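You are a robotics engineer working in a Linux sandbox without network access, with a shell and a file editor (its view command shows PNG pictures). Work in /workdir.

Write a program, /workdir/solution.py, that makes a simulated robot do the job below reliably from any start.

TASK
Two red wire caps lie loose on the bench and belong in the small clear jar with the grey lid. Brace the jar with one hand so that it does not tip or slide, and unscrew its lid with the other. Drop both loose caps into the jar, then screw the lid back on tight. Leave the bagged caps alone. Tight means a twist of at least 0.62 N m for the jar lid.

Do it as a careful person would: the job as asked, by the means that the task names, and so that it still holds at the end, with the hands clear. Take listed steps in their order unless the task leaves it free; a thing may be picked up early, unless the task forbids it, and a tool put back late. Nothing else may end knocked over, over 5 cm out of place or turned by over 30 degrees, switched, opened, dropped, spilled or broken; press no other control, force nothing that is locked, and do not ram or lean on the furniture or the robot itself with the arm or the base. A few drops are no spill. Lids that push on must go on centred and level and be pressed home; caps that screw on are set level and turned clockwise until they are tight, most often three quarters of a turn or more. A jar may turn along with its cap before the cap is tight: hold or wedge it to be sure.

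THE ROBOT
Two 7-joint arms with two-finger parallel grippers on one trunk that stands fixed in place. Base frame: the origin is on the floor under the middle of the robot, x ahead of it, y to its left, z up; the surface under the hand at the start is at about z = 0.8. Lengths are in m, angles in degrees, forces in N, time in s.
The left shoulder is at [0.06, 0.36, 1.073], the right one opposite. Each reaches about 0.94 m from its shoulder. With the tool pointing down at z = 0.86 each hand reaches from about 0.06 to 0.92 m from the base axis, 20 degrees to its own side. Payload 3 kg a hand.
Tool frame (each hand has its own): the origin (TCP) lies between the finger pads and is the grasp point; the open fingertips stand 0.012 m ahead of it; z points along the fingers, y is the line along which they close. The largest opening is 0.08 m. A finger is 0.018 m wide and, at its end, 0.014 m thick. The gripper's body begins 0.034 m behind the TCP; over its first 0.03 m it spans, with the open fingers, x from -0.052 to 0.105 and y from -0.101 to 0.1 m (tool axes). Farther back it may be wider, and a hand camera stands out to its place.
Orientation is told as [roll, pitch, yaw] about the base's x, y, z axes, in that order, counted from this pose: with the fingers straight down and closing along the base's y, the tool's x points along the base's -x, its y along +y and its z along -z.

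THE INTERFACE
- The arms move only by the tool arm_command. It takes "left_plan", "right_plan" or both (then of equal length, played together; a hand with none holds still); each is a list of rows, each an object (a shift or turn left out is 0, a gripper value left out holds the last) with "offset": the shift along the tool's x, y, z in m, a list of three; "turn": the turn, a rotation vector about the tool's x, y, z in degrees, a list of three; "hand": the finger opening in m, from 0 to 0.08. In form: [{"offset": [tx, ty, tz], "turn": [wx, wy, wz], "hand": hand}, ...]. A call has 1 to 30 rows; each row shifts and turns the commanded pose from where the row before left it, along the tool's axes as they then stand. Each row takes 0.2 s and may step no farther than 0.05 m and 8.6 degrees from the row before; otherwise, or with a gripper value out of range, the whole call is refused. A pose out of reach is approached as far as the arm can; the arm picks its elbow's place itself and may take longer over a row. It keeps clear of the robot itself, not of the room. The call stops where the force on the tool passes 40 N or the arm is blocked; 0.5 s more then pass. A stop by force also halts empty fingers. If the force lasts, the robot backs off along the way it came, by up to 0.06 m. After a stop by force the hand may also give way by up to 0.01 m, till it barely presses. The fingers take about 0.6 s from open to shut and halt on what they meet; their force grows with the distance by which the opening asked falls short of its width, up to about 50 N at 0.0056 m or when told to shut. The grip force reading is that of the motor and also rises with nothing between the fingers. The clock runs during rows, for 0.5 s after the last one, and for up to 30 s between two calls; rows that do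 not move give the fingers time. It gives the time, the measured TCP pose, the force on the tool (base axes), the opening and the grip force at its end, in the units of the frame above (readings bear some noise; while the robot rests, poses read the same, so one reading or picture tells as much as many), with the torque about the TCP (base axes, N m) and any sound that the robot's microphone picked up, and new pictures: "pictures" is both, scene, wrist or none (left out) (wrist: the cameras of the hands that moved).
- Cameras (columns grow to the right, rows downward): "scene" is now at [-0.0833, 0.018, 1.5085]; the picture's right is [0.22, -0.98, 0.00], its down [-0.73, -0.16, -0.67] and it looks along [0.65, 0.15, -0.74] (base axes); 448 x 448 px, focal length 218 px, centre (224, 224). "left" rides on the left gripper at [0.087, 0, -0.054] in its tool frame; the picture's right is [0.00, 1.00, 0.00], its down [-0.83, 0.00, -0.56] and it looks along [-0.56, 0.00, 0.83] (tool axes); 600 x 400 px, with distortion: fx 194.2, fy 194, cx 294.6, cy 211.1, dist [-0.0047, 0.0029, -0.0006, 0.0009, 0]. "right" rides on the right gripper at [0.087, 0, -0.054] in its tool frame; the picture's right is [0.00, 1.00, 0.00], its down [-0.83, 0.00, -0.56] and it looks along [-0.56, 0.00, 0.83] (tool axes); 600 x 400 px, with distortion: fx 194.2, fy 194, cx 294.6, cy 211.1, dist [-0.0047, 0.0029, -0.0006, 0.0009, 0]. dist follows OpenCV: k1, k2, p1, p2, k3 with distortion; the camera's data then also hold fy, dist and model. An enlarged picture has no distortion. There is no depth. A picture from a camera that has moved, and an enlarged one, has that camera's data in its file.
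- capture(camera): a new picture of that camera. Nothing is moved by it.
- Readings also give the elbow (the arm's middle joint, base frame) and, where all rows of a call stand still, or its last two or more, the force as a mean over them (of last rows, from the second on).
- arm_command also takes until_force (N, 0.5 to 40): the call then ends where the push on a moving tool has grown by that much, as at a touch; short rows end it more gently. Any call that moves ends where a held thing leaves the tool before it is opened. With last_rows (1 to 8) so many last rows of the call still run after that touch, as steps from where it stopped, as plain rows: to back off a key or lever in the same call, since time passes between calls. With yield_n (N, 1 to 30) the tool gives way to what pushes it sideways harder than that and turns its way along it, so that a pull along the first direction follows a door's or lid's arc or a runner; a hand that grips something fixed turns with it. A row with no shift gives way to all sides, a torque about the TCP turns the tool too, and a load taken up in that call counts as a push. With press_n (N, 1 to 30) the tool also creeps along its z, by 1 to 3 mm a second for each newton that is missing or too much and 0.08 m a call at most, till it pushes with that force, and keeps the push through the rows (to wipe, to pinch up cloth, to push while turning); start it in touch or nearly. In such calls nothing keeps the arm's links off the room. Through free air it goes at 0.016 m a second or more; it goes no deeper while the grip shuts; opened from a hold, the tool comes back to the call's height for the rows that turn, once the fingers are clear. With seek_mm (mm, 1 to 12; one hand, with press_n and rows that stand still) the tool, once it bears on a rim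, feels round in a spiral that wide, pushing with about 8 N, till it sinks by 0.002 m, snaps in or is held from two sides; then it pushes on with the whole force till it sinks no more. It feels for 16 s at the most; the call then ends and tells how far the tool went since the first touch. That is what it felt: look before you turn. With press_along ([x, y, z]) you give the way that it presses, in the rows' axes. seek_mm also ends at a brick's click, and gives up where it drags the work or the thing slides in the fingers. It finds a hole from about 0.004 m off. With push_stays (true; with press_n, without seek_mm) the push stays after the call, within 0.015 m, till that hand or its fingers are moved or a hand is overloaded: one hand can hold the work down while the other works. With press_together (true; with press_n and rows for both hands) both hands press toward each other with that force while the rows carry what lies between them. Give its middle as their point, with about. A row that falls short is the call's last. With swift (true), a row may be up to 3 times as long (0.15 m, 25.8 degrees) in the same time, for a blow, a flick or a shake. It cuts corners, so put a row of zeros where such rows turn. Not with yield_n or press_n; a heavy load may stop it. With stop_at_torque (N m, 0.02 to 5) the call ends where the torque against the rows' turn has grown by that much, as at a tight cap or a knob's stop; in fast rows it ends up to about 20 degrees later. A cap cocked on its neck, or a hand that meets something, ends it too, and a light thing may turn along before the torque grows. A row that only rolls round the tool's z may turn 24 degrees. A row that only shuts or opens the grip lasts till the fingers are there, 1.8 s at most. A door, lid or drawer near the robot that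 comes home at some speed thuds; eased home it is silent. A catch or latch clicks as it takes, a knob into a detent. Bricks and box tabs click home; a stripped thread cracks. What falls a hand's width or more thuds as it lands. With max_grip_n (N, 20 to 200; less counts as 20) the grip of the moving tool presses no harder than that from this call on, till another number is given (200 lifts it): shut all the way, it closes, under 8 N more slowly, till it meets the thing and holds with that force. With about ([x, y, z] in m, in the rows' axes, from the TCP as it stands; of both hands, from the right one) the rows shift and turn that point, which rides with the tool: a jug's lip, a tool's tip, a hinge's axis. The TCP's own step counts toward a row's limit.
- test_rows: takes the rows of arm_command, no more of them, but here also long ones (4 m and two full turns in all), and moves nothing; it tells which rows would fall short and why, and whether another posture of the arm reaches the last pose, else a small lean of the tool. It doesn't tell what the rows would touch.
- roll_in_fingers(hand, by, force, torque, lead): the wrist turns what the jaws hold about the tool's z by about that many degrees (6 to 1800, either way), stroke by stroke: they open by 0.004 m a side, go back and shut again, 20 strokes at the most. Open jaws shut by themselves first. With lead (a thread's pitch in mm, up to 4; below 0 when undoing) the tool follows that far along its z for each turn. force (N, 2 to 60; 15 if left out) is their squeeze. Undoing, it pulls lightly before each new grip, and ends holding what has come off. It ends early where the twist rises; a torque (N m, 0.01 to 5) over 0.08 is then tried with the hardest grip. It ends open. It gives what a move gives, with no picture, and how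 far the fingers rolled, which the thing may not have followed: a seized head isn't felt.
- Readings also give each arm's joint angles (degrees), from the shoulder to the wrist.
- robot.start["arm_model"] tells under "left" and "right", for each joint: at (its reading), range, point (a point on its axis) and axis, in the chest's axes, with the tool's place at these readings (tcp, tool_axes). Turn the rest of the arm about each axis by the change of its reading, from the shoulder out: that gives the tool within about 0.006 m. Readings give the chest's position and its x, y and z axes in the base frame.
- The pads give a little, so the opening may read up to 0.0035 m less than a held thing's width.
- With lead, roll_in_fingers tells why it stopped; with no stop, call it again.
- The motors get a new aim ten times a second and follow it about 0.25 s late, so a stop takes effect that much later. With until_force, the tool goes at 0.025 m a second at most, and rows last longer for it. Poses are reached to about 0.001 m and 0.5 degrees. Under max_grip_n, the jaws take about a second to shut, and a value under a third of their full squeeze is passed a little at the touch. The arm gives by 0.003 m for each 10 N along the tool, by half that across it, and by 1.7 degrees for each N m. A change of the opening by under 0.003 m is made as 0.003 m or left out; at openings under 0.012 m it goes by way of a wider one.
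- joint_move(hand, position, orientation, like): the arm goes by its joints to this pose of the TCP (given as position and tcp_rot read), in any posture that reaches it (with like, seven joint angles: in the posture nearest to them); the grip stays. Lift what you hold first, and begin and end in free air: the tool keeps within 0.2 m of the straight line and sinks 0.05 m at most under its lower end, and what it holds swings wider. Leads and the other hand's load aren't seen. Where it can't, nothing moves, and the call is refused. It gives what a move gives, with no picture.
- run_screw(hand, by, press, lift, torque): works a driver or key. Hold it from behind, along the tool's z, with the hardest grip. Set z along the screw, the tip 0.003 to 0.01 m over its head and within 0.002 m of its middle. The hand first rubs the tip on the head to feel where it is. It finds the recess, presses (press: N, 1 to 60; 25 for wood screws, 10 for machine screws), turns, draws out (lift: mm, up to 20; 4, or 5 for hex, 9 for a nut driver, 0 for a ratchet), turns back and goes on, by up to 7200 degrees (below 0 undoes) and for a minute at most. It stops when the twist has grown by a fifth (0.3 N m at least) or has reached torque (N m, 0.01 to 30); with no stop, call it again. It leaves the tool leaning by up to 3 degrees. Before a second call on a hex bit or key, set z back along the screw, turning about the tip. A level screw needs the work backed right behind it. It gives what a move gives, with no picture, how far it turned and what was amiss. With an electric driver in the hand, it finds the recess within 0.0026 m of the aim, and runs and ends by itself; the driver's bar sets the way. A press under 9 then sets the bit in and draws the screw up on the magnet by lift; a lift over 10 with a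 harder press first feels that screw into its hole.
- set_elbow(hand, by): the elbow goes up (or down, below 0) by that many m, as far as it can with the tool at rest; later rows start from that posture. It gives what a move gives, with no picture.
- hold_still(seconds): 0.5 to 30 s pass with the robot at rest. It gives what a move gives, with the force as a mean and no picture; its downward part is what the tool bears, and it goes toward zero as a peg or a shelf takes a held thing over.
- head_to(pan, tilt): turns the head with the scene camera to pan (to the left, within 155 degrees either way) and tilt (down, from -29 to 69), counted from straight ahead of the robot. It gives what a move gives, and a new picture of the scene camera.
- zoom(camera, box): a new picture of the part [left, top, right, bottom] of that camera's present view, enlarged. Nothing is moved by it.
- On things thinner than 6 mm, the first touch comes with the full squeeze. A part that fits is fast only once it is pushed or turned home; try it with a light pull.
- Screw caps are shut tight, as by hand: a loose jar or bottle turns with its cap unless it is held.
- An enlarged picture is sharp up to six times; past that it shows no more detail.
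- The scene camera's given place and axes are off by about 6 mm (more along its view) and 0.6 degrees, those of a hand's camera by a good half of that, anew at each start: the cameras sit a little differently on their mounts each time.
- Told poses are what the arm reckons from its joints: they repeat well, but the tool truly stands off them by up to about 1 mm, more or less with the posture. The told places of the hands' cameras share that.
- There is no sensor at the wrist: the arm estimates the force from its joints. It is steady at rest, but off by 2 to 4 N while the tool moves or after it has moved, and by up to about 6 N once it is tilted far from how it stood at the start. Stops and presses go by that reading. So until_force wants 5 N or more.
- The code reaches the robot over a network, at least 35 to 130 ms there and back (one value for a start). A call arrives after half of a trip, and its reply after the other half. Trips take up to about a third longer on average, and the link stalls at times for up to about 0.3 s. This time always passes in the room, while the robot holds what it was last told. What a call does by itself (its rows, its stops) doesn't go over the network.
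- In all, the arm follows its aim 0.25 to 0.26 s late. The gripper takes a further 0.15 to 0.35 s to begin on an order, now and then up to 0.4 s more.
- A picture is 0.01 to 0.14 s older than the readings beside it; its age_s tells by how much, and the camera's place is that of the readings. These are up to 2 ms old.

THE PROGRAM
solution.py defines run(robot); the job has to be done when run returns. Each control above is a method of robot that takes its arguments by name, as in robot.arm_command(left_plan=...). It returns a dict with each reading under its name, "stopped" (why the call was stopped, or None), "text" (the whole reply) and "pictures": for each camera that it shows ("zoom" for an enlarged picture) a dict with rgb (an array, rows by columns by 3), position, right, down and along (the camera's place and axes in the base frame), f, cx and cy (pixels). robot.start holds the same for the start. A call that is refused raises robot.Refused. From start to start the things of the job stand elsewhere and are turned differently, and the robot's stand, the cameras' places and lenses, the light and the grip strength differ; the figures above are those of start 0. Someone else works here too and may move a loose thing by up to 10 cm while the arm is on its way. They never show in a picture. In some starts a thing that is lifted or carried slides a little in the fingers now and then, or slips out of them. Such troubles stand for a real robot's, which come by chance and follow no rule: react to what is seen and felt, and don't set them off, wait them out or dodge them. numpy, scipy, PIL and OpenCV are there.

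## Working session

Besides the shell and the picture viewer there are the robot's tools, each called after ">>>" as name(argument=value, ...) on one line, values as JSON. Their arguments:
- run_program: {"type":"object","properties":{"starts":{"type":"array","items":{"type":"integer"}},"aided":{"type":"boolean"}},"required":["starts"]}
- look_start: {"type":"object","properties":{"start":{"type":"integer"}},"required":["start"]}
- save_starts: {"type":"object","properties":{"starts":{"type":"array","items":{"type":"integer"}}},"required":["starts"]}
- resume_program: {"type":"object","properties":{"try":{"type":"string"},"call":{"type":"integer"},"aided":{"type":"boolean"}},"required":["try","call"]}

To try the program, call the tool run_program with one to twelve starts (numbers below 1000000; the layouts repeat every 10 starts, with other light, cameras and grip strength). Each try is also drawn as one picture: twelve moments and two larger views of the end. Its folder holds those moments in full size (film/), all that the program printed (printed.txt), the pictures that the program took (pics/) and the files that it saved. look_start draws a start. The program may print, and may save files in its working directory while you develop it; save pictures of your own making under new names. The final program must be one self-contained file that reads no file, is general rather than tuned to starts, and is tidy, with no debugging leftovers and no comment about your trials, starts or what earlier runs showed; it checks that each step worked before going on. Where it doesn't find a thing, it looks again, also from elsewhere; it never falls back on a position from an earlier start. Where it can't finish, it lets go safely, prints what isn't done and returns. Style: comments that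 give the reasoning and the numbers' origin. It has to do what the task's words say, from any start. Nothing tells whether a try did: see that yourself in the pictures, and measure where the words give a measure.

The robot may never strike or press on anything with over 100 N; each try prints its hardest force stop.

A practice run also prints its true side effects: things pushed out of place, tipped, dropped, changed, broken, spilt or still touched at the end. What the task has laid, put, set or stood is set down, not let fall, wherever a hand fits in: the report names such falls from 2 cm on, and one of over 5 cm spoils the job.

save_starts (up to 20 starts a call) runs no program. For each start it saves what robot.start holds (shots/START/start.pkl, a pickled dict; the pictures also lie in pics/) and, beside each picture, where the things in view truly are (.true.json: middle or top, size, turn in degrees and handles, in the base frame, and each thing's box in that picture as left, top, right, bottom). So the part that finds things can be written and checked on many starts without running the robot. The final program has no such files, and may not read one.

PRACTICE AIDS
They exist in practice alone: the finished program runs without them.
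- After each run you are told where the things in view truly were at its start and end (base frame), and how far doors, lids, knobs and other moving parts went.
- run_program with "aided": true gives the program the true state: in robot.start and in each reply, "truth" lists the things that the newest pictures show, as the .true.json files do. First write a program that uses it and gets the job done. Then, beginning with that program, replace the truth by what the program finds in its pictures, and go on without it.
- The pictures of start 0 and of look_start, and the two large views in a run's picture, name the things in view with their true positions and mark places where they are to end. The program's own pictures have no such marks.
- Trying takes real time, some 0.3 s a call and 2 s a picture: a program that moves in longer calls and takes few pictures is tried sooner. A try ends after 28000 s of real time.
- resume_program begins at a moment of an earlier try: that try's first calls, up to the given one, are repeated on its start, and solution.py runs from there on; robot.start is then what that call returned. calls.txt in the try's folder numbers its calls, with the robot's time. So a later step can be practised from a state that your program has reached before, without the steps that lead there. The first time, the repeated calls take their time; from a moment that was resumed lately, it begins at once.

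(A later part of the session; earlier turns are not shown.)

```bash
cd /workdir && sed -n 1,300p src/d_job.py
```

```text
# ------------------------------------------------------------------ moving

class Body:
    """The robot's controls, in terms of poses."""

    def __init__(self, robot):
        self.robot = robot
        self.now = robot.start      # the newest readings
        self.arms = {hand: Arm(robot.start, hand) for hand in HANDS}
        self.mounts = {}            # how each camera sits on its hand
        self.trails = {}            # for each hand that is shut, the way it has come since

    def pose(self, hand):
        turn = Rotation.from_euler("xyz", self.now[hand + "_tcp_rot"], degrees=True)
        return np.array(self.now[hand + "_position"]), turn.as_matrix() @ FINGERS_DOWN

    def shifted(self, hand, shift):
        position, rotation = self.pose(hand)
        return position + shift, rotation

    def miss(self, hand, pose):
        """How far a hand is off a pose; a degree counts as 1.7 mm, as at the body's ends."""
        position, rotation = self.pose(hand)
        return max(np.linalg.norm(position - pose[0]), 0.1 * np.linalg.norm(turn_vector(rotation.T @ pose[1])))

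    def opening(self, hand):
        return self.now[hand + "_opening"]

    def holding(self, hand):
        return hand in self.trails and self.opening(hand) > CAP_R

    def look(self, hand):
        picture, pose = self.robot.capture(camera=hand)["pictures"][hand], self.pose(hand)
        return View(picture, pose, self.mounts.setdefault(hand, told_mount(picture, pose)))

    def play(self, hand, rows, **options):
        """Run rows, 30 to a call; returns why they were stopped, if they were."""
        for first in range(0, len(rows), 30):
            self.now = self.robot.arm_command(**{hand + "_plan": rows[first:first + 30]}, **options)
            if self.now["stopped"]:
                return self.now["stopped"]
        return None

    def glide(self, hand, *poses, pace=0.03, turn=8.0, **options):
        """Go through poses along straight lines, by `pace` and `turn` a row at most."""
        rows, last = [], self.pose(hand)
        for pose in poses:
            start, count = last, steps_between(last, pose, pace, turn)
            for index in range(count):
                ahead = between(start, pose, (index + 1) / count)
                rows.append({"offset": (last[1].T @ (ahead[0] - last[0])).tolist(),
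                             "turn": np.degrees(turn_vector(last[1].T @ ahead[1])).tolist()})
                last = ahead
        return self.play(hand, rows, **options)

    def move(self, hand, *poses, within=0.004, **options):
        """Glide through free air, and make sure of getting there."""
        stopped = self.glide(hand, *poses, **options)
        for _ in range(2):
            if not stopped and within < self.miss(hand, poses[-1]) < 0.02:
                stopped = self.glide(hand, poses[-1])
        if stopped or self.miss(hand, poses[-1]) > 0.004:
            raise Again(f"the {hand} hand did not get where it should ({stopped or 'out of reach'})")

    def creep(self, hand, pose):
        """Move close to things: slowly, exactly, and no further at a bump."""
        self.move(hand, pose, pace=0.005, within=0.0012, until_force=BUMP)

    def travel(self, hand, pose, joints=None):
        """Go by the joints from one pose at travelling height to another."""
        if self.miss(hand, pose) < 0.004:
            return
        joints = self.arms[hand].posture(pose) if joints is None else joints
        with warnings.catch_warnings():
            warnings.simplefilter("ignore")     # any split of roll and yaw will do at gimbal lock
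            angles = Rotation.from_matrix(pose[1] @ FINGERS_DOWN).as_euler("xyz", degrees=True)
        like = {} if joints is None else {"like": joints.tolist()}
        self.now = self.robot.joint_move(hand=hand, position=pose[0].tolist(), orientation=angles.tolist(), **like)
        if self.now["stopped"] or self.miss(hand, pose) > 0.01:
            raise Again(f"the {hand} arm did not get where it should ({self.now['stopped']})")

    def rest(self, hand):
        """Take an empty hand straight up, open it, and go to its first lookout."""
        position, rotation = self.pose(hand)
        if position[2] < TRAVEL_Z - 0.01:
            self.glide(hand, (position + 0.02 * UP, rotation), (at_height(position, TRAVEL_Z), rotation))
        if self.opening(hand) < OPEN - 0.003:
            self.trails.pop(hand, None)
            self.play(hand, [{"hand": OPEN}])
        self.travel(hand, lookout(hand, *LOOKOUTS[0]))

    def grip(self, hand, name, widths=(0.058, 0.076), force=200):
        """Shut the fingers on a thing, and tell by its width that they have it.

        Jar and lid read 0.068 to 0.072, and the jar's neck about 7 mm less.
        """
        self.trails[hand] = []
        self.play(hand, [{"hand": 0.0}], max_grip_n=force)
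        if not widths[0] < self.opening(hand) < widths[1]:
            raise Again(f"the {name} is not in the grip")

    def release(self, hand):
        """Open by 12 mm, which the jar's mouth has room for."""
        self.trails.pop(hand, None)
        self.play(hand, [{"hand": min(self.opening(hand) + 0.012, OPEN)}])

    def carry(self, hand, *poses, pace=0.02, **options):
        """Move with a thing in the hand, noting the way back."""
        for pose in poses:
            self.trails[hand].append(self.pose(hand))
            self.move(hand, pose, pace=pace, **options)
            if not self.holding(hand):
                raise Again(f"the {hand} hand has lost what it held")

    def set_down(self, hand, pose):
        """Lower a held thing until it stands, at most 3 mm past the pose, and let go."""
        self.glide(hand, (pose[0] - 0.003 * UP, pose[1]), pace=0.002, until_force=TOUCH)
        if not self.holding(hand):
            raise Again(f"the {hand} hand has lost what it held")
        self.release(hand)

    def back_out(self, hand):
        """Put what a hand still holds back where it came from, and go to rest."""
        if self.holding(hand):
            trail = self.trails[hand]
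            while len(trail) > 1 and self.holding(hand):
                self.glide(hand, trail.pop(), pace=0.005, until_force=BUMP)
            if trail and self.holding(hand):
                self.glide(hand, trail.pop(), pace=0.003, until_force=TOUCH)
            self.release(hand)
        self.rest(hand)

    def calibrate(self, hand):
        """Measure how the hand's camera sits; where the bench's grain does not tell, try elsewhere."""
        for x, y in ((0.58, 0.25), (0.62, 0.15), (0.56, 0.36)):
            self.travel(hand, lookout(hand, x, y, TRAVEL_Z, 0, 0))
            views = [self.look(hand)]
            for pose in ((x, y, TRAVEL_Z, -80, 0), (x, y, TRAVEL_Z, 80, 0), (x + 0.08, y, TRAVEL_Z - 0.04, 0, -25)):
                self.move(hand, lookout(hand, *pose), turn=8.5)
                views.append(self.look(hand))
            self.rest(hand)
            mount = fit_mount(views, self.mounts[hand])
            if mount is not None:
                self.mounts[hand] = mount
                return
        print(f"The {hand} camera's mount could not be measured; going by its told place.")


# ----------------------------------------------------------------- the job

def seated(lid):
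    """Whether a lid sits on the thread. Lying on the rim it is 10 mm high, and hanging on it 6 degrees off level."""
    return lid.middle[2] < LID_TOP + 0.005 and lid.slant < 3


class Job(Body):
    """The steps of the job, and what is known of the things."""

    def __init__(self, robot):
        super().__init__(robot)
        self.views = []             # the newest views over the bench
        self.jar = None             # where the jar stands
        self.home = None            # where it stood, if it had to be moved
        self.lid = None             # where the lid lies; None while it is on the jar
        self.tight = True           # the jar comes shut
        self.hold = None            # the newest Hold
        self.braced = False
        self.caps = []              # the loose caps in sight
        self.passed_over = []       # places with no cap on a closer look, or one out of reach
        self.dropped = 0            # caps let go in the jar
        self.missing = 0            # caps that no lookout shows

    @property
    def jar_now(self):
        return SHUT_JAR if self.lid is None else OPEN_JAR

    def posts(self, but=None):
        """What stands on the bench, but for the thing at the given place."""
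        posts = [Post(cap.place, CAP_H / 2, BENCH + CAP_H) for cap in self.caps]
        posts.append(Post(self.jar, JAR_R, LID_TOP + 0.003))
        if self.lid is not None:
            posts.append(Post(self.lid, JAR_R, BENCH + LID_H))
        return [post for post in posts if but is None or apart(post.place, but) > 0.001]

    def free(self, spots, but):
        """Those spots in the middle of the bench that leave a hand room all round, the bare ones first."""
        spots = [spot for spot in spots if 0.50 < spot[0] < 0.80 and abs(spot[1]) < 0.42
                 and room(spot[None], self.posts(but)) > 0.11]
        return sorted(spots, key=lambda spot: not bare(self.views, spot))

    # -- looking

    def survey(self):
        """Find the jar, its lid and the loose caps, from more and more places while one is missing."""
        self.views, sought = [], LOOSE_CAPS - self.dropped
        for place in LOOKOUTS:
            for hand in HANDS:
                self.travel(hand, lookout(hand, *place))
                self.views.append(self.look(hand))
                self.rest(hand)
            jar = find_jar(self.views)
            if jar is not None:
                lid = None if self.lid is None else find_lid(self.views, jar)
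                caps = [cap for cap in find_caps(self.views, jar)
                        if all(apart(cap.place, spot) > 0.015 for spot in self.passed_over)]
                if (lid is None) == (self.lid is None) and len(caps) >= sought - self.missing:
                    break
        if jar is None or (lid is None) != (self.lid is None):
            raise Trouble(f"the {'jar' if jar is None else 'lid'} is nowhere to be seen")
        self.jar, self.lid, self.caps, self.missing = jar, lid, caps, max(sought - len(caps), 0)

    def locate(self, hand, thing, place):
        """A Round thing's exact place, seen from close by."""
        seen = find_round(self.look(hand), thing, place)
        if seen is None or apart(seen, place) > 0.015:
            raise Again(f"the {thing.name} is not where it was")
        return seen

    def see_lid(self, top=None):
        """The Fit of the lid on the braced jar, or of one held with its top near that point."""
        guess = at_height(self.jar, LID_TOP) if top is None else top
        lid = find_lid_close(self.look(self.hold.brace), guess, self.pose(self.hold.turner)[1][:, 1])
        if lid is None:
            raise Again("the lid is not where it should be")
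        return lid

    # -- moving the jar or the lid about

    def pick_up(self, thing, place, reach):
        """Come down on a Round thing, looking on the way, and grip it; returns its exact place."""
        hand, rotation, joints = reach
        self.travel(hand, (at_height(place, TRAVEL_Z), rotation), joints)
        for height in (0.08, 0.04):
            self.move(hand, (at_height(place, thing.grip + height), rotation))
            place = self.locate(hand, thing, place)
        self.move(hand, (at_height(place, thing.grip + 0.025), rotation), within=0.001)
        self.creep(hand, (at_height(place, thing.grip), rotation))
        self.grip(hand, thing.name)
        return place

    def shift(self, thing, place, spots):
        """Set a Round thing down on the first of the spots that it can be carried to."""
        for spot in spots:
            reach = plan_shift(self.arms, thing, place, spot, self.posts(but=place))
            if reach is not None:
                place = self.pick_up(thing, place, reach)
                self.carry(reach.hand, *((at_height(at, thing.grip + thing.lift), reach.rotation) for at in (place, spot)),
                           pace=0.01)
                self.set_down(reach.hand, (at_height(spot, thing.grip), reach.rotation))
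                self.rest(reach.hand)
                return
        raise Trouble(f"the {thing.name} cannot be brought where it is needed")

    def move_jar(self):
        """Bring the jar to the nearest spot where both hands can work at it with long strokes."""
        if self.home is None:
            self.home = self.jar
        spots = sorted(grid((0.64, 0), 0, 0.24, 0.04).reshape(-1, 3), key=lambda spot: apart(spot, self.jar))
        self.shift(self.jar_now, self.jar, (spot for spot in self.free(spots, but=self.jar)
                                            if plan_hold(self.arms, spot, self.posts(but=self.jar), fars=[30.0])))

    # -- bracing

    def choose_hold(self):
        """The Hold used before while it still works, since the lid lies to suit it; else the best, or None."""
        posts = self.posts(but=self.jar)
        if self.braced or self.hold and rate_hold(self.arms, self.hold, self.jar, posts) is not None:
            return self.hold
        return plan_hold(self.arms, self.jar, posts)

    def brace(self, hold):
        """Grip the jar from the side, looking at it all the way: the fingers pass it by only 4 mm."""
        if self.braced:
            return
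        self.hold, hand = hold, hold.brace
        self.travel(hand, hold.brace_pose(self.jar, 0.13, TRAVEL_Z))
        self.move(hand, hold.brace_pose(self.jar, 0.10, LID_TOP + 0.06))        # still wholly over the jar
        rough = find_jar([self.look(hand)])         # from the side, the heap seems 1 cm nearer than it is
        if rough is None or apart(rough + 0.01 * heading(hold.yaw), self.jar) > 0.02:
            raise Again("the jar is not where it was")
        for back, z in ((0.085, LID_TOP), (0.065, BRACE_Z), (0.04, BRACE_Z)):
            self.creep(hand, hold.brace_pose(self.jar, back, z))
            self.jar = self.locate(hand, self.jar_now, self.jar)
        self.creep(hand, hold.brace_pose(self.jar))
        self.grip(hand, "jar")
        self.braced = True
        self.jar = self.locate(hand, self.jar_now, self.jar)

    def unbrace(self):
        hand, self.braced = self.hold.brace, False
        self.release(hand)
        self.glide(hand, self.shifted(hand, -0.075 * heading(self.hold.yaw)), pace=0.015)
        self.rest(hand)

    # -- working the lid on the braced jar

    def reach_lid(self):
        hold = self.hold
```

```bash
cd /workdir && sed -n 300,580p src/d_job.py; cat dev/hook.py; cat dev/ctx102.py dev/e6.py; cat dev/lg.sh
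```

```text
        hold = self.hold
        self.travel(hold.turner, hold.aside(self.jar, TRAVEL_Z))
        self.move(hold.turner, hold.aside(self.jar, HOVER_Z + 0.015), hold.lid_pose(self.jar, HOVER_Z + 0.01))

    def leave_lid(self):
        hold = self.hold
        self.move(hold.turner, self.shifted(hold.turner, 0.025 * UP), hold.lid_pose(self.jar, HOVER_Z + 0.005),
                  hold.aside(self.jar, HOVER_Z + 0.015), pace=0.015)
        self.rest(hold.turner)

    def surround_lid(self, yaw):
        """Bring the open fingers round the lid, at this yaw; returns the lid's Fit."""
        hold, lid = self.hold, self.see_lid()
        if seated(lid):
            self.jar = at_height(lid.middle, 0)     # the jar rolls a few mm in the grip under a hard twist
        z, grip_z = self.pose(hold.turner)[0][2], lid.middle[2] + LID_GRIP
        if z > grip_z + 0.005:
            self.move(hold.turner, hold.lid_pose(lid.middle, z, yaw), within=0.001)
            self.creep(hold.turner, hold.lid_pose(lid.middle, grip_z, yaw))
        else:
            self.move(hold.turner, hold.lid_pose(lid.middle, grip_z, yaw), within=0.0012)
        return lid

    def unscrew(self):
        """Turn the lid loose stroke by stroke, following its rise, and lift it off."""
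        hold, hand, (first, last) = self.hold, self.hold.turner, self.hold.swing
        self.tight = False
        for turned in np.arange(last - first, 3 * THREAD, last - first):
            lid = self.surround_lid(first)
            self.grip(hand, "lid")
            end = hold.lid_pose(lid.middle, lid.middle[2] + LID_GRIP + PITCH * (last - first), last)
            stopped = self.glide(hand, end, turn=7)
            if stopped:
                raise Again(f"the lid hand did not finish its stroke ({stopped})")
            # The first stroke loses up to 35 degrees to the give of arms and pads.
            if turned > THREAD + 35 or not seated(lid):
                self.trails[hand].append(end)
                stuck = self.glide(hand, (at_height(end[0], HOVER_Z), end[1]), pace=0.003, until_force=TOUCH + 1)
                if self.opening(hand) < JAR_R:
                    raise Again("the lid has slipped out of the fingers")
                if not stuck:
                    return
                self.glide(hand, end, pace=0.003, until_force=2 * BUMP)
            self.release(hand)
        raise Trouble("the lid does not come off")

    def set_lid_on(self):
        """Centre and level the lid that hovers over the jar by sight, and set it on the neck."""
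        hand = self.hold.turner
        top = self.pose(hand)[0] - LID_GRIP * UP
        resting = LID_TOP + PITCH * THREAD      # its top when it sits on the start of the thread
        for height in (0.016, 0.012):           # its skirt ends 4 mm over the rim at the last
            lid, (position, rotation) = self.see_lid(top), self.pose(hand)
            if lid.slant > 8:                   # righting more would bring the hands too close
                raise Again("the lid has tipped in the fingers")
            # The picture errs by up to 2.5 degrees, and that much the lid settles by itself.
            level = Rotation.from_rotvec([*-lid.tilt, 0]).as_matrix() if lid.slant > 2.5 else np.eye(3)
            top = at_height(self.jar, resting + height)
            self.carry(hand, (top + level @ (position - lid.middle), level @ rotation), pace=0.005, within=0.0008)
        self.set_down(hand, self.shifted(hand, -height * UP))
        self.lid = None

    def twist(self):
        """The clockwise twist on the lid: the mean of what the two arms feel."""
        return (self.now[self.hold.turner + "_wrist_torque"][2] - self.now[self.hold.brace + "_wrist_torque"][2]) / 2

    def tighten(self):
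        """Screw the lid on; returns whether it is then tight, all the way down and level.

        The twist reads true only at rest, so the lid is turned in steps. It
        rises by 0.055 N m a degree at the end, hence the small last steps.
        """
        hand, (first, last) = self.hold.turner, self.hold.swing
        strained = 0
        for _ in np.arange(0, 2 * THREAD, last - first):
            if not seated(self.surround_lid(last)):
                return False
            idle, yaw, twist, press = self.twist(), last, 0, 0.001      # 1 mm down presses with about 3 N
            self.grip(hand, "lid")
            axis = self.pose(hand)[1].T @ UP
            while yaw > first + 2:
                step = min(yaw - first, 8 if twist < 0.4 else 3)
                stopped = self.play(hand, [{"turn": (-step * axis).tolist(),
                                            "offset": (-(PITCH * step + press) * axis).tolist()}])
                if stopped:
                    raise Again(f"the lid hand did not finish its stroke ({stopped})")
                yaw, twist, press = yaw - step, self.twist() - idle, 0
                # Over 0.8 for long without rising further, it is tight and the jar turns along.
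                strained += step if twist > 0.8 else 0
                if twist >= TIGHT or strained > 20:
                    self.release(hand)
                    lid = self.see_lid()
                    return seated(lid) and lid.middle[2] < LID_TOP + 0.6 * PITCH * THREAD
            self.release(hand)
        return False

    # -- the three steps of the job

    def lid_spots(self, hold):
        """Spots for the lid, each with its Reach; first those beyond the jar from the bracing hand."""
        spots = [self.jar + distance * heading(hold.yaw + off)
                 for off in (0, 25, -25, 50, -50, 75, -75, 100, -100) for distance in (0.16, 0.20)]
        for spot in self.free(spots, but=self.lid):
            reach = plan_lid(self.arms, hold, self.jar, spot, self.posts(but=self.lid))
            if reach is not None:
                yield spot, reach

    def open_jar(self):
        hold = self.choose_hold()
        spot, reach = next(self.lid_spots(hold), (None, None)) if hold else (None, None)
        if spot is None:
            self.move_jar()
            return
        self.brace(hold)
        self.reach_lid()
        self.unscrew()
        self.carry(hold.turner, hold.aside(self.jar, HOVER_Z),
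                   *((at_height(spot, z), reach.rotation) for z in (HOVER_Z, LYING_LID.grip + 0.012)))
        self.set_down(hold.turner, (at_height(spot, LYING_LID.grip), reach.rotation))
        self.lid = spot
        self.rest(hold.turner)
        self.unbrace()

    def grip_cap(self, cap):
        """Grip a cap across its length; returns the hand and its rotation for the drop, or None."""
        posts = self.posts(but=cap.place)
        for last_try in (False, False, True):
            plan = plan_cap(self.arms, cap, self.jar, posts)
            if plan is None:
                return None
            (hand, rotation, joints), drop = plan
            self.travel(hand, (at_height(cap.place, TRAVEL_Z), rotation), joints)
            self.play(hand, [{"hand": CAP_OPENING}])
            for height in (0.12, 0.06):
                self.move(hand, (at_height(cap.place, BENCH + height), rotation))
                near = [seen for seen in find_caps([self.look(hand)], self.jar) if apart(seen.place, cap.place) < 0.02]
                if not near:
                    self.passed_over.append(cap.place)
                    raise Again("the cap is not where it was")
                cap = near[0]
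            if last_try or cap.axis is None or askew(cap.axis, bearing((0, 0), rotation[:, 0])) < 25:
                break
            self.rest(hand)
        self.creep(hand, cap_pose(cap.place, rotation))
        self.grip(hand, "cap", (CAP_R, CAP_H + 0.004), force=20)        # the lightest grip there is
        return hand, drop

    def fetch_cap(self):
        cap = min(self.caps, key=lambda cap: apart(cap.place, self.jar))
        gripped = self.grip_cap(cap)
        if gripped is None:
            if apart(cap.place, self.jar) < 0.13:       # the jar is in the hand's way
                self.move_jar()
            else:
                self.passed_over.append(cap.place)
            return
        hand, drop = gripped
        # Up to 0.25 from the jar it is carried just over the other things, so that a slip is no fall.
        low = self.shifted(hand, 0.035 * UP)
        share = 1 - 0.25 / apart(low[0], self.jar)
        way = [low, between(low, (at_height(self.jar, low[0][2]), drop), share)] if share > 0.1 else [low]
        self.carry(hand, *way, (at_height(way[-1][0], RIM + 0.04), way[-1][1]))
        for _ in range(3):
            self.carry(hand, (at_height(self.jar, MOUTH_Z), drop))
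            view = self.look(hand)
            mouth = find_round(view, OPEN_JAR, self.jar)
            if mouth is not None:
                break
            rough = find_jar([view, self.look(OTHER[hand])])
            self.jar = self.jar if rough is None else rough
        else:
            raise Again("the jar's mouth is not to be seen")
        self.jar = mouth
        self.carry(hand, (at_height(mouth, RIM + 0.02), drop), within=0.0015)
        if self.opening(hand) < 2.5 * CAP_R:        # round a cap held by its ends the fingers would not fit in
            self.carry(hand, (at_height(mouth, RIM - 0.002), drop), pace=0.004, until_force=BUMP)
        self.release(hand)
        self.dropped += 1
        self.rest(hand)

    def close_jar(self):
        hold = self.choose_hold()
        if hold is None:
            self.move_jar()
            return
        if self.lid is None:
            self.brace(hold)
            self.reach_lid()
        else:
            reach = plan_lid(self.arms, hold, self.jar, self.lid, self.posts(but=self.lid))
            if reach is None:
                self.shift(LYING_LID, self.lid, (spot for spot, _ in self.lid_spots(hold)))
                return
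            self.brace(hold)
            self.lid = self.pick_up(LYING_LID, self.lid, reach)
            self.carry(hold.turner, (at_height(self.lid, HOVER_Z), reach.rotation), hold.aside(self.jar, HOVER_Z),
                       hold.lid_pose(self.jar, HOVER_Z, hold.swing[1]))
            self.set_lid_on()
        for retry in range(4):
            if retry:
                self.unscrew()
                self.set_lid_on()
            self.tight = self.tighten()
            if self.tight:
                self.leave_lid()
                self.unbrace()
                return
        raise Trouble("the lid does not go on straight")

    # -- going through them

    def next_step(self):
        """Look at how things stand, and return the step that is due, or None."""
        if not self.braced:
            self.survey()
        if self.caps:
            return self.open_jar if self.lid is None else self.fetch_cap
        if not self.tight:
            return self.close_jar
        if self.home is not None and apart(self.jar, self.home) > 0.015:
            return lambda: self.shift(SHUT_JAR, self.jar, [self.home])
        return None

    def recover(self):
        """Free the hands after a setback. The jar stays braced if the lid is on it, which may be loose."""
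        self.now = self.robot.hold_still(seconds=1.5)       # a fallen thing comes to rest, empty fingers shut
        for hand in HANDS:
            if not (self.braced and hand == self.hold.brace):
                self.back_out(hand)
        if self.braced:
            try:
                self.see_lid()
                self.lid = None
            except Again:
                self.lid = self.jar     # off the jar; the next survey tells where
            if self.lid is not None or not self.holding(self.hold.brace):
                self.unbrace()

    def work(self):
        for hand in HANDS:
            self.rest(hand)
        for hand in HANDS:
            self.calibrate(hand)
        setback = False
        for _ in range(20):     # with no setback it takes 5 rounds, or 7 if the jar has to be moved
            try:
                if setback:
                    self.recover()
                step = self.next_step()
                if step is None:
                    return
                step()
                setback = False
            except (Again, self.robot.Refused) as why:
                print(f"Looking again, since {why}.")
                setback = True
        raise Trouble("there were too many setbacks")

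    def undone(self):
        items = ((self.dropped < LOOSE_CAPS or self.caps, "not both loose caps are known to be in the jar"),
                 (not self.tight, "the lid is not screwed on tight"),
                 (self.home is not None and apart(self.jar, self.home) > 0.015, "the jar is not back in its place"))
        return [text for due, text in items if due]


def run(robot):
    job = Job(robot)
    try:
        job.work()
    except Exception as why:        # whatever the cause, nothing is left in the hands
        print(f"Giving up, since {why}.")
        try:
            job.recover()
            if job.braced:
                job.unbrace()
        except (Again, robot.Refused) as why:
            print(f"The hands could not be cleared, since {why}.")
    undone = job.undone()
    print("Not done: " + "; ".join(undone) + "." if undone else "Both caps are in the jar, and its lid is tight.")


# ======================= dev hook (record only) =======================
import pickle,sys,io,contextlib,traceback,time as _time
np.set_printoptions(precision=4,suppress=True,linewidth=200)
REC=[]; LAST={}; JOB=[]; LOG=io.StringIO()
def log(*a): print(f"[{JOB[0].now['time_s'] if JOB else 0:6.1f}]",*a,file=LOG)
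def _mm(a): return np.round(np.asarray(a)*1000,1)
def _look(self,hand):
    if not JOB: JOB.append(self)
    r=self.robot.capture(camera=hand)
    T=[t for t in r.get('truth',[]) if t['name'] in('plastic jar','jar lid','wire cap')]
    tag=sys._getframe(1).f_code.co_name+'<'+sys._getframe(2).f_code.co_name
    picture,pose=r['pictures'][hand],self.pose(hand)
    m=self.mounts.setdefault(hand,told_mount(picture,pose))
    REC.append(dict(tag=tag,hand=hand,pic=picture,truth=T,time=self.now['time_s'],open=self.lid is not None,mount=m,read={k:v for k,v in self.now.items() if k.startswith(('left_','right_'))}))
    LAST.clear()
    for t in T: LAST.setdefault(t['name'],[]).append(t)
    return View(picture,pose,m)
Body.look=_look
def _err(name,p,dz=None):
    if p is None or name not in LAST: return ''
    t=min(LAST[name],key=lambda t:apart(t['centre'],p)); e=np.array(p)-t['centre']
    return f"err {_mm(e[:2]) if dz is None else _mm(e-[0,0,dz])} true yaw {t['yaw']} tilt {t['tilt']}"
BEST=[0]
_refine=Edges.refine
def refine_(self,*a,**k):
    f=_refine(self,*a,**k); BEST.append(f.score); return f
Edges.refine=refine_
def wrap(name,show):
    f=globals()[name]
    def g(*a,**k):
        BEST[:]=[0]; t=_time.process_time(); r=f(*a,**k); log(f"#{len(REC)-1}",name,show(r,*a),f"{_time.process_time()-t:.1f}s"); return r
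    globals()[name]=g
wrap('find_round',lambda r,v,th,g:f"{sys._getframe(3).f_code.co_name} {th.name} {r if r is None else r[:2]} sc {max(BEST):.2f} "+_err('jar lid' if th.shape==LID else 'plastic jar',r))
wrap('find_lid',lambda r,*a:f"{r if r is None else r[:2]} sc {np.round(BEST[1:],2)} "+_err('jar lid',r))
wrap('find_jar',lambda r,*a:f"{r if r is None else r[:2]} "+_err('plastic jar',r))
wrap('find_caps',lambda r,*a:str([(c.place[:2].round(3).tolist(),None if c.axis is None else round(c.axis),_err('wire cap',c.place)) for c in r]))
wrap('find_lid_close',lambda r,*a:f"None {max(BEST):.2f}" if r is None else f"{r.middle[:2]} h {_mm(r.middle[2]-LID_TOP)} sl {r.slant:.1f} sc {r.score:.2f} n {len(BEST)//2} "+_err('jar lid',r.middle,.00675)+(f" jar {LAST['plastic jar'][0]['centre'][:2]} {LAST['plastic jar'][0]['yaw']}" if 'plastic jar' in LAST else ''))
wrap('fit_mount',lambda r,v,t:None if r is None else f"{_mm((r-t)[:3])} {np.degrees((r-t)[3:]).round(2)}")
wrap('plan_hold',lambda r,a,j,*x:f"{j[:2]} {r}")
def _rs(r):
    return r and f"{r.hand} z {r.rotation[:,2].round(2)} yaw {bearing((0,0),-r.rotation[:,0]):.0f}"
wrap('plan_cap',lambda r,*a:r and _rs(r[0]))
wrap('plan_lid',lambda r,a,h,j,p,*x:f"{p[:2]} {_rs(r)}")
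wrap('plan_shift',lambda r,a,t,s,e,*x:f"{s[:2]}->{e[:2]} {_rs(r)}")
_play=Body.play
def play_(self,hand,rows,**o):
    r=_play(self,hand,rows,**o); c=sys._getframe(1).f_code.co_name; c2=sys._getframe(2).f_code.co_name
    if r or c=='grip' or c2 in('unscrew','set_down'): log('  ',c,c2,hand,(r or '')[:90],self.pose(hand)[0],self.opening(hand),'F',self.now[hand+'_force'],f"tw {self.twist():.2f}" if self.braced else '',self.now.get('sound') or '')
    if c=='tighten': LOG.write(f" {self.now[hand+'_wrist_torque'][2]:.2f}/{-self.now[OTHER[hand]+'_wrist_torque'][2]:.2f}")
    return r
Body.play=play_
def _tj(self,hand,what):
    r=self.robot.capture(camera=hand); t=[t for t in r.get('truth',[]) if t['name']=='plastic jar']
    log('   UB',what,t and (t[0]['centre'],t[0]['yaw'],t[0]['tilt']),self.pose(hand)[0],self.opening(hand),self.now[hand+'_force'],self.joints_(hand))
Job.joints_=lambda s,h:s.now[h+'_joint angles']
def _unbrace(self):
    hand,self.braced=self.hold.brace,False
    _tj(self,hand,'before'); self.release(hand); _tj(self,hand,'released')
    self.glide(hand,self.shifted(hand,-0.075*heading(self.hold.yaw)),pace=0.005 if self.tight else 0.015); _tj(self,hand,'out'); self.rest(hand)
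Job.unbrace=_unbrace
for _n in ('open_jar','fetch_cap','close_jar','move_jar','shift','recover','brace','unbrace','survey'):
    def _w(n=_n,f=getattr(Job,_n)):
        def g(self,*a,**k):
            log('==',n)
            try: return f(self,*a,**k)
            except Exception as e:
                log('!!',n,repr(e)[:200],*([] if isinstance(e,(Again,Trouble)) else [traceback.format_exc()])); raise
        setattr(Job,n,g)
    _w()
_run=run
def run(robot):
    try: _run(robot)
    finally:
        open('log.txt','w').write(LOG.getvalue()); pickle.dump(REC,open('rec.pkl','wb'))
        if JOB: print('t',JOB[0].now['time_s'],'cpu',round(_time.process_time()))
MOUNTS={'left': [0.08592842095560406, 0.001104184101251454, -0.054096403439518805, -0.4680466532337758, -0.46032399005988894, 1.526051811222446], 'right': [0.08530879329587664, -0.003093550378252148, -0.04807160307198065, -0.4667745486088876, -0.4641260278751142, 1.5237666327363986]}
HOLD=Hold(brace='right', yaw=97.22761444453025, near=38.0, far=30.0)

np.set_printoptions(precision=4,suppress=True,linewidth=200)
def run(robot):
    j=Job(robot); j.mounts={h:np.array(m) for h,m in MOUNTS.items()}
    j.hold=HOLD; j.braced=True; hand=j.hold.turner; j.trails[hand]=[]
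    out=[]
    def T(tag):
        r=robot.capture(camera=j.hold.brace); t={t['name']:t for t in r['truth']}
        l,ja=t.get('jar lid'),t.get('plastic jar')
        out.append(f"{tag} tcp {((j.pose(hand)[0]-p0)*1000).round(1)} z {j.pose(hand)[0][2]:.4f} F {j.now[hand+'_force']} T {j.now[hand+'_wrist_torque']} lid {l and (l['centre'],l['tilt'])} jar {ja and (ja['centre'],ja['tilt'])} t {j.now['time_s']}")
    p0,R0=j.pose(hand); p0=p0+[0,0.001,0]
    T('start')
    for k,(d,a) in enumerate([(0,0),(2,0),(2,90),(2,180),(2,270),(3.5,45),(3.5,135),(3.5,225),(3.5,315)]):
        p=p0+d*0.001*heading(a)
        j.move(hand,(p,R0),within=0.0008,pace=0.004)
        s=j.glide(hand,(at_height(p,0.904),R0),pace=0.002,until_force=6)
        T(f'== {d} {a} touch {bool(s)}')
        if j.pose(hand)[0][2]>0.910:
            j.play(hand,[{}]*2,press_n=8,seek_mm=5,press_along=(j.pose(hand)[1].T@-UP).tolist())
            T('  seek'); out.append('    '+str(j.now['stopped'])[:300])
            if k<3: out.append(j.now['text'][:600])
        j.glide(hand,(at_height(j.pose(hand)[0],p0[2]),j.pose(hand)[1]),pace=0.003,until_force=10)
    T('end')
    open('log.txt','w').write('\n'.join(out))
#!/bin/sh
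sed -E 's/^ [-0-9. \/]+\[/[/; s/stopped in row/row/; s/the force on the tool changed by as much as was asked; the c[a-z]*/TOUCH/; s/; the commanded[a-z ]*//; s/ [0-9.]+s$//; s/true yaw/ty/g' runs/$1/log.txt | cut -c1-${2:-200}
```

```bash
cd /workdir && cat dev/vis.py; echo ------; cat dev/v21.py; echo ------; cat dev/v20.py; ls runs | tail -30; cat runs/013*/log.txt | cut -c1-260 | head -50
```

```text
import sys,pickle,time,os,glob
exec(''.join(open('/workdir/src/'+f).read() for f in('a_head.py','b_view.py','b2_find.py')))
np.set_printoptions(precision=2,suppress=True,linewidth=200)
RUNS=['008_start0']+[f'009_start{s}' for s in (1,3,7,8,9,20,24,26)]
def load(run): return pickle.load(open(f'/workdir/runs/{run}/rec.pkl','rb'))
def pose(r,h=None):
    h=h or r['hand']; rd=r['read']
    return np.array(rd[h+'_position']),Rotation.from_euler('xyz',rd[h+'_tcp_rot'],degrees=True).as_matrix()@FINGERS_DOWN
def mounts(run,R=None,fresh=False):
    f=f'/workdir/runs/{run}/mounts2.pkl'
    if os.path.exists(f) and not fresh: return pickle.load(open(f,'rb'))
    R=R or load(run); M={}
    for h,k in (('left',0),('right',4)):
        t=told_mount(R[k]['pic'],pose(R[k]))
        M[h]=fit_mount([View(r['pic'],pose(r),t) for r in R[k:k+4]],t)
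    pickle.dump(M,open(f,'wb')); return M
def view(r,M): return View(r['pic'],pose(r),M[r['hand']])
def tr(r,name): return [t for t in r['truth'] if t['name']==name]
def view2(r): return View(r['pic'],pose(r),r['mount'])
------
exec(open('/workdir/dev/vis.py').read())
RR=sorted(os.path.basename(p) for p in glob.glob('/workdir/runs/01[12]_*'))
rows=[]
for run in RR:
    R=load(run)
    for i,r in enumerate(R):
        if not r['tag'].startswith('see_lid'): continue
        if run.endswith('115') and i>45: break
        L=tr(r,'jar lid'); J=tr(r,'plastic jar')
        if not L: continue
        v=view2(r); e=Edges(v); c=np.array(L[0]['centre'])+[0,0,.00675]
        g=at_height(J[0]['centre'],LID_TOP+.001) if 'set_lid_on' not in r['tag'] else c+[.001,-.001,.001]
        P=np.array([grid(g,g[2]+dz,.004,.001) for dz in np.arange(-.004,.0041,.001)])
        f3=e.refine(LID,e.search(LID,P),free=3); f5=e.refine(LID,f3.middle,free=5)
        if L[0]['tilt']>1.5:
            t0=time.process_time(); soft=Edges(v,2.0); C=[]
            P=np.array([grid(g,g[2]+dz,.018,.002) for dz in np.arange(-.002,.0141,.002)])
            for tilt in np.radians(list(product(range(-24,25,6),repeat=2))):
                m=soft.search(LID,P,tilt); C.append((soft.score(LID,m,tilt),m,tilt))
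            C.sort(key=lambda c:-c[0]); F=[]
            for s,m,tilt in C[:6]:
                ro=soft.refine(LID,m,tilt,free=5); f=e.refine(LID,ro.middle,ro.tilt,free=5); F.append(f)
            print(run,i,'tilt',L[0]['tilt'],f'f3 {f3.score:.2f} f5 {f5.score:.2f} {f5.slant:.1f}',[(round(f.score,2),round(f.slant),e.plain(f).item()) for f in F],((max(F,key=lambda f:f.score).middle-c)*1e3).round(1),f'{time.process_time()-t0:.1f}s')
        else: rows.append(['set_lid_on' in r['tag'],f3.score,f5.score,f5.score-f3.score,f5.slant,apart(f3.middle,c)*1e3,apart(f5.middle,c)*1e3,(f3.middle[2]-c[2])*1e3,e.plain(f3)])
a=np.array(rows,float)
for k in (0,1):
    b=a[a[:,0]==k][:,1:]; print(k,len(b),'f3 f5 diff slant e3 e5 dz plain'); print(np.percentile(b,[0,5,50,95,100],axis=0))
------
exec(open('/workdir/dev/vis.py').read())
from collections import defaultdict
S=defaultdict(list)
RR=sorted(os.path.basename(p) for p in glob.glob('/workdir/runs/01[12]_*'))
for run in RR:
    R=load(run); row=[]
    for i,r in enumerate(R):
        tag=r['tag']
        if not(tag.startswith('locate') or tag.startswith('fetch_cap')): continue
        if run.endswith('115') and i>45: break
        J,L=tr(r,'plastic jar'),tr(r,'jar lid'); p,Rm=pose(r)
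        lying='pick_up' in tag and r['open'] and L and apart(L[0]['centre'],p)<.03
        th=LYING_LID if lying else OPEN_JAR if r['open'] else SHUT_JAR
        t=(L if th.shape==LID else J)
        if not t: continue
        c=at_height(t[0]['centre'],th.z); v=view2(r); e=Edges(v); d=np.linalg.norm(c-v.position)
        g=c+[.003,-.002,0]; cell=1.5*d/v.lens[0,0]
        t0=time.process_time()
        f2=e.refine(th.shape,e.search(th.shape,grid(g,th.z,.02,cell)))
        f3=e.refine(th.shape,e.search(th.shape,np.array([grid(g,th.z+dz,.02,cell) for dz in(-.002,0,.002)])),free=3)
        k=tag[7:]+(str(round(apart(p,c),2) if 'brace' in tag else round(p[2]-th.grip,2)))+('ring' if th.shape==RING else 'lying' if lying else 'lid')
        S[k].append([f2.score,apart(f2.middle,c)*1e3,f3.score,apart(f3.middle,c)*1e3,(f3.middle[2]-th.z)*1e3,time.process_time()-t0])
        if 'brace' in tag and apart(p,c)<.015: row.append((k[-4:],((f3.middle-c)*1e3).round(1).tolist()))
    print(run,row)
for k,a in sorted(S.items()):
    a=np.array(a); print(f"{k:26s} n {len(a):2d} 2dof sc {a[:,0].min():.2f} err {a[:,1].mean():.1f}/{a[:,1].max():.1f} | 3dof sc {a[:,2].min():.2f} err {a[:,3].mean():.1f}/{a[:,3].max():.1f} dz {a[:,4].mean():.1f} [{a[:,4].min():.1f},{a[:,4].max():.1f}] {a[:,5].max():.1f}s")
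006_start30
006_start40
006_start50
007_start0
008_start0
009_start1
009_start20
009_start24
009_start26
009_start3
009_start7
009_start8
009_start9
010_start2
011_start0
011_start2
011_start5
012_start101
012_start102
012_start103
012_start104
012_start105
012_start106
012_start107
012_start108
012_start109
012_start110
012_start115
012_start118
013_start102
start tcp [ 0. -1.  0.] z 0.9204 F [1.9, 0.6, -2.3] T [-0.2, 0.03, 0.06] lid ([0.758, 0.078, 0.911], 0) jar ([0.757, 0.079, 0.849], 0) t 276.9
== 0 0 touch True tcp [ -0.1   0.  -13.8] z 0.9066 F [-1.0, 1.3, -1.8] T [-0.12, -0.01, 0.16] lid ([0.757, 0.079, 0.898], 0) jar ([0.757, 0.079, 0.849], 0) t 280.6
== 2 0 touch True tcp [ 2.1 -0.2 -6.4] z 0.9140 F [0.5, 1.2, -2.0] T [-0.21, 0.02, 0.09] lid ([0.76, 0.079, 0.905], 0) jar ([0.757, 0.079, 0.849], 0) t 286.1
  seek tcp [ -0.7  -1.3 -13.5] z 0.9069 F [1.9, 0.6, -0.2] T [-0.1, 0.36, -0.01] lid ([0.757, 0.078, 0.898], 0) jar ([0.757, 0.078, 0.849], 0) t 290.6
    stopped in row 2 (left hand): it sank and bears again, or is held from two sides; the commanded pose is now the measured one
time_s: 290.6
left_position: [0.7566, 0.0781, 0.9069]
left_tcp_rot: [0.3, -25.0, -45.1]
left_force: [1.9, 0.6, -0.2]
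left_mean force: [0.47, 1.55, 4.81]
left_wrist_torque: [-0.1, 0.36, -0.01]
left_opening: 0.0708
left_grasp_force: 49.3
left_joint angles: [27.3, 38.0, -6.1, 95.4, 29.8, 26.0, -46.4]
left_elbow: [0.2949, 0.2489, 1.2709]
right_position: [0.7579, 0.0722, 0.8574]
right_tcp_rot: [-3.7, 87.0, -86.3]
right_force: [2.5, 2.3, 1.3]
right_mean force: [1.04, 1.52, -0.07]
right_wrist_torque: [0.05, 0.21, 0.55]
right_opening: 0.0689
right_grasp_force: 48.9
right_joint angles: [8.8, 77.5, 21.6
== 2 90 touch True tcp [ 0.3  1.8 -6.2] z 0.9142 F [0.8, 1.0, -3.8] T [-0.19, 0.0, 0.15] lid ([0.758, 0.081, 0.905], 0) jar ([0.758, 0.078, 0.849], 0) t 295.3
  seek tcp [ -1.5  -1.1 -13.7] z 0.9067 F [0.8, 1.0, -1.5] T [-0.31, -0.14, 0.14] lid ([0.757, 0.078, 0.898], 0) jar ([0.757, 0.078, 0.849], 0) t 305.0
    stopped in row 2 (left hand): it sank and bears again, or is held from two sides; the commanded pose is now the measured one
time_s: 305.0
left_position: [0.7558, 0.0783, 0.9067]
left_tcp_rot: [0.5, -24.6, -43.8]
left_force: [0.8, 1.0, -1.5]
left_mean force: [2.02, 0.92, 4.23]
left_wrist_torque: [-0.31, -0.14, 0.14]
left_opening: 0.0708
left_grasp_force: 49.0
left_joint angles: [27.6, 37.9, -6.4, 95.7, 28.2, 25.7, -43.7]
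left_elbow: [0.2941, 0.2482, 1.2719]
right_position: [0.7576, 0.0722, 0.857]
right_tcp_rot: [-9.8, 86.9, -92.4]
right_force: [0.5, 3.3, 0.2]
right_mean force: [1.02, 3.56, 1.29]
right_wrist_torque: [-0.01, 0.3, 0.5]
right_opening: 0.0689
right_grasp_force: 48.7
right_joint angles: [8.8, 77.5, 21.6, 
== 2 180 touch True tcp [-1.9  0.1 -7.3] z 0.9131 F [-0.3, 1.4, -2.0] T [-0.25, -0.06, 0.23] lid ([0.756, 0.078, 0.904], 1) jar ([0.757, 0.078, 0.849], 0) t 309.8
  seek tcp [  1.8  -1.6 -13.7] z 0.9067 F [-9.2, -0.2, 6.9] T [-0.14, 0.09, 0.09] lid ([0.76, 0.077, 0.898], 1) jar ([0.76, 0.076, 0.849], 1) t 327.7
    None
== 2 270 touch True tcp [ 0.3 -2.4 -6.5] z 0.9139 F [1.4, 1.6, -2.0] T [-0.4, 0.15, 0.07] lid ([0.759, 0.076, 0.905], 0) jar ([0.757, 0.078, 0.849], 0) t 333.6
  seek tcp [ -0.2  -0.5 -13.4] z 0.9070 F [-0.4, 1.0, -2.9] T [-0.19, -0.14, 0.15] lid ([0.758, 0.078, 0.898], 1) jar ([0.757, 0.078, 0.849], 1) t 339.7
    stopped in row 2 (left hand): it sank and bears again, or is held from two sides; the commanded pose is now the measured one
```

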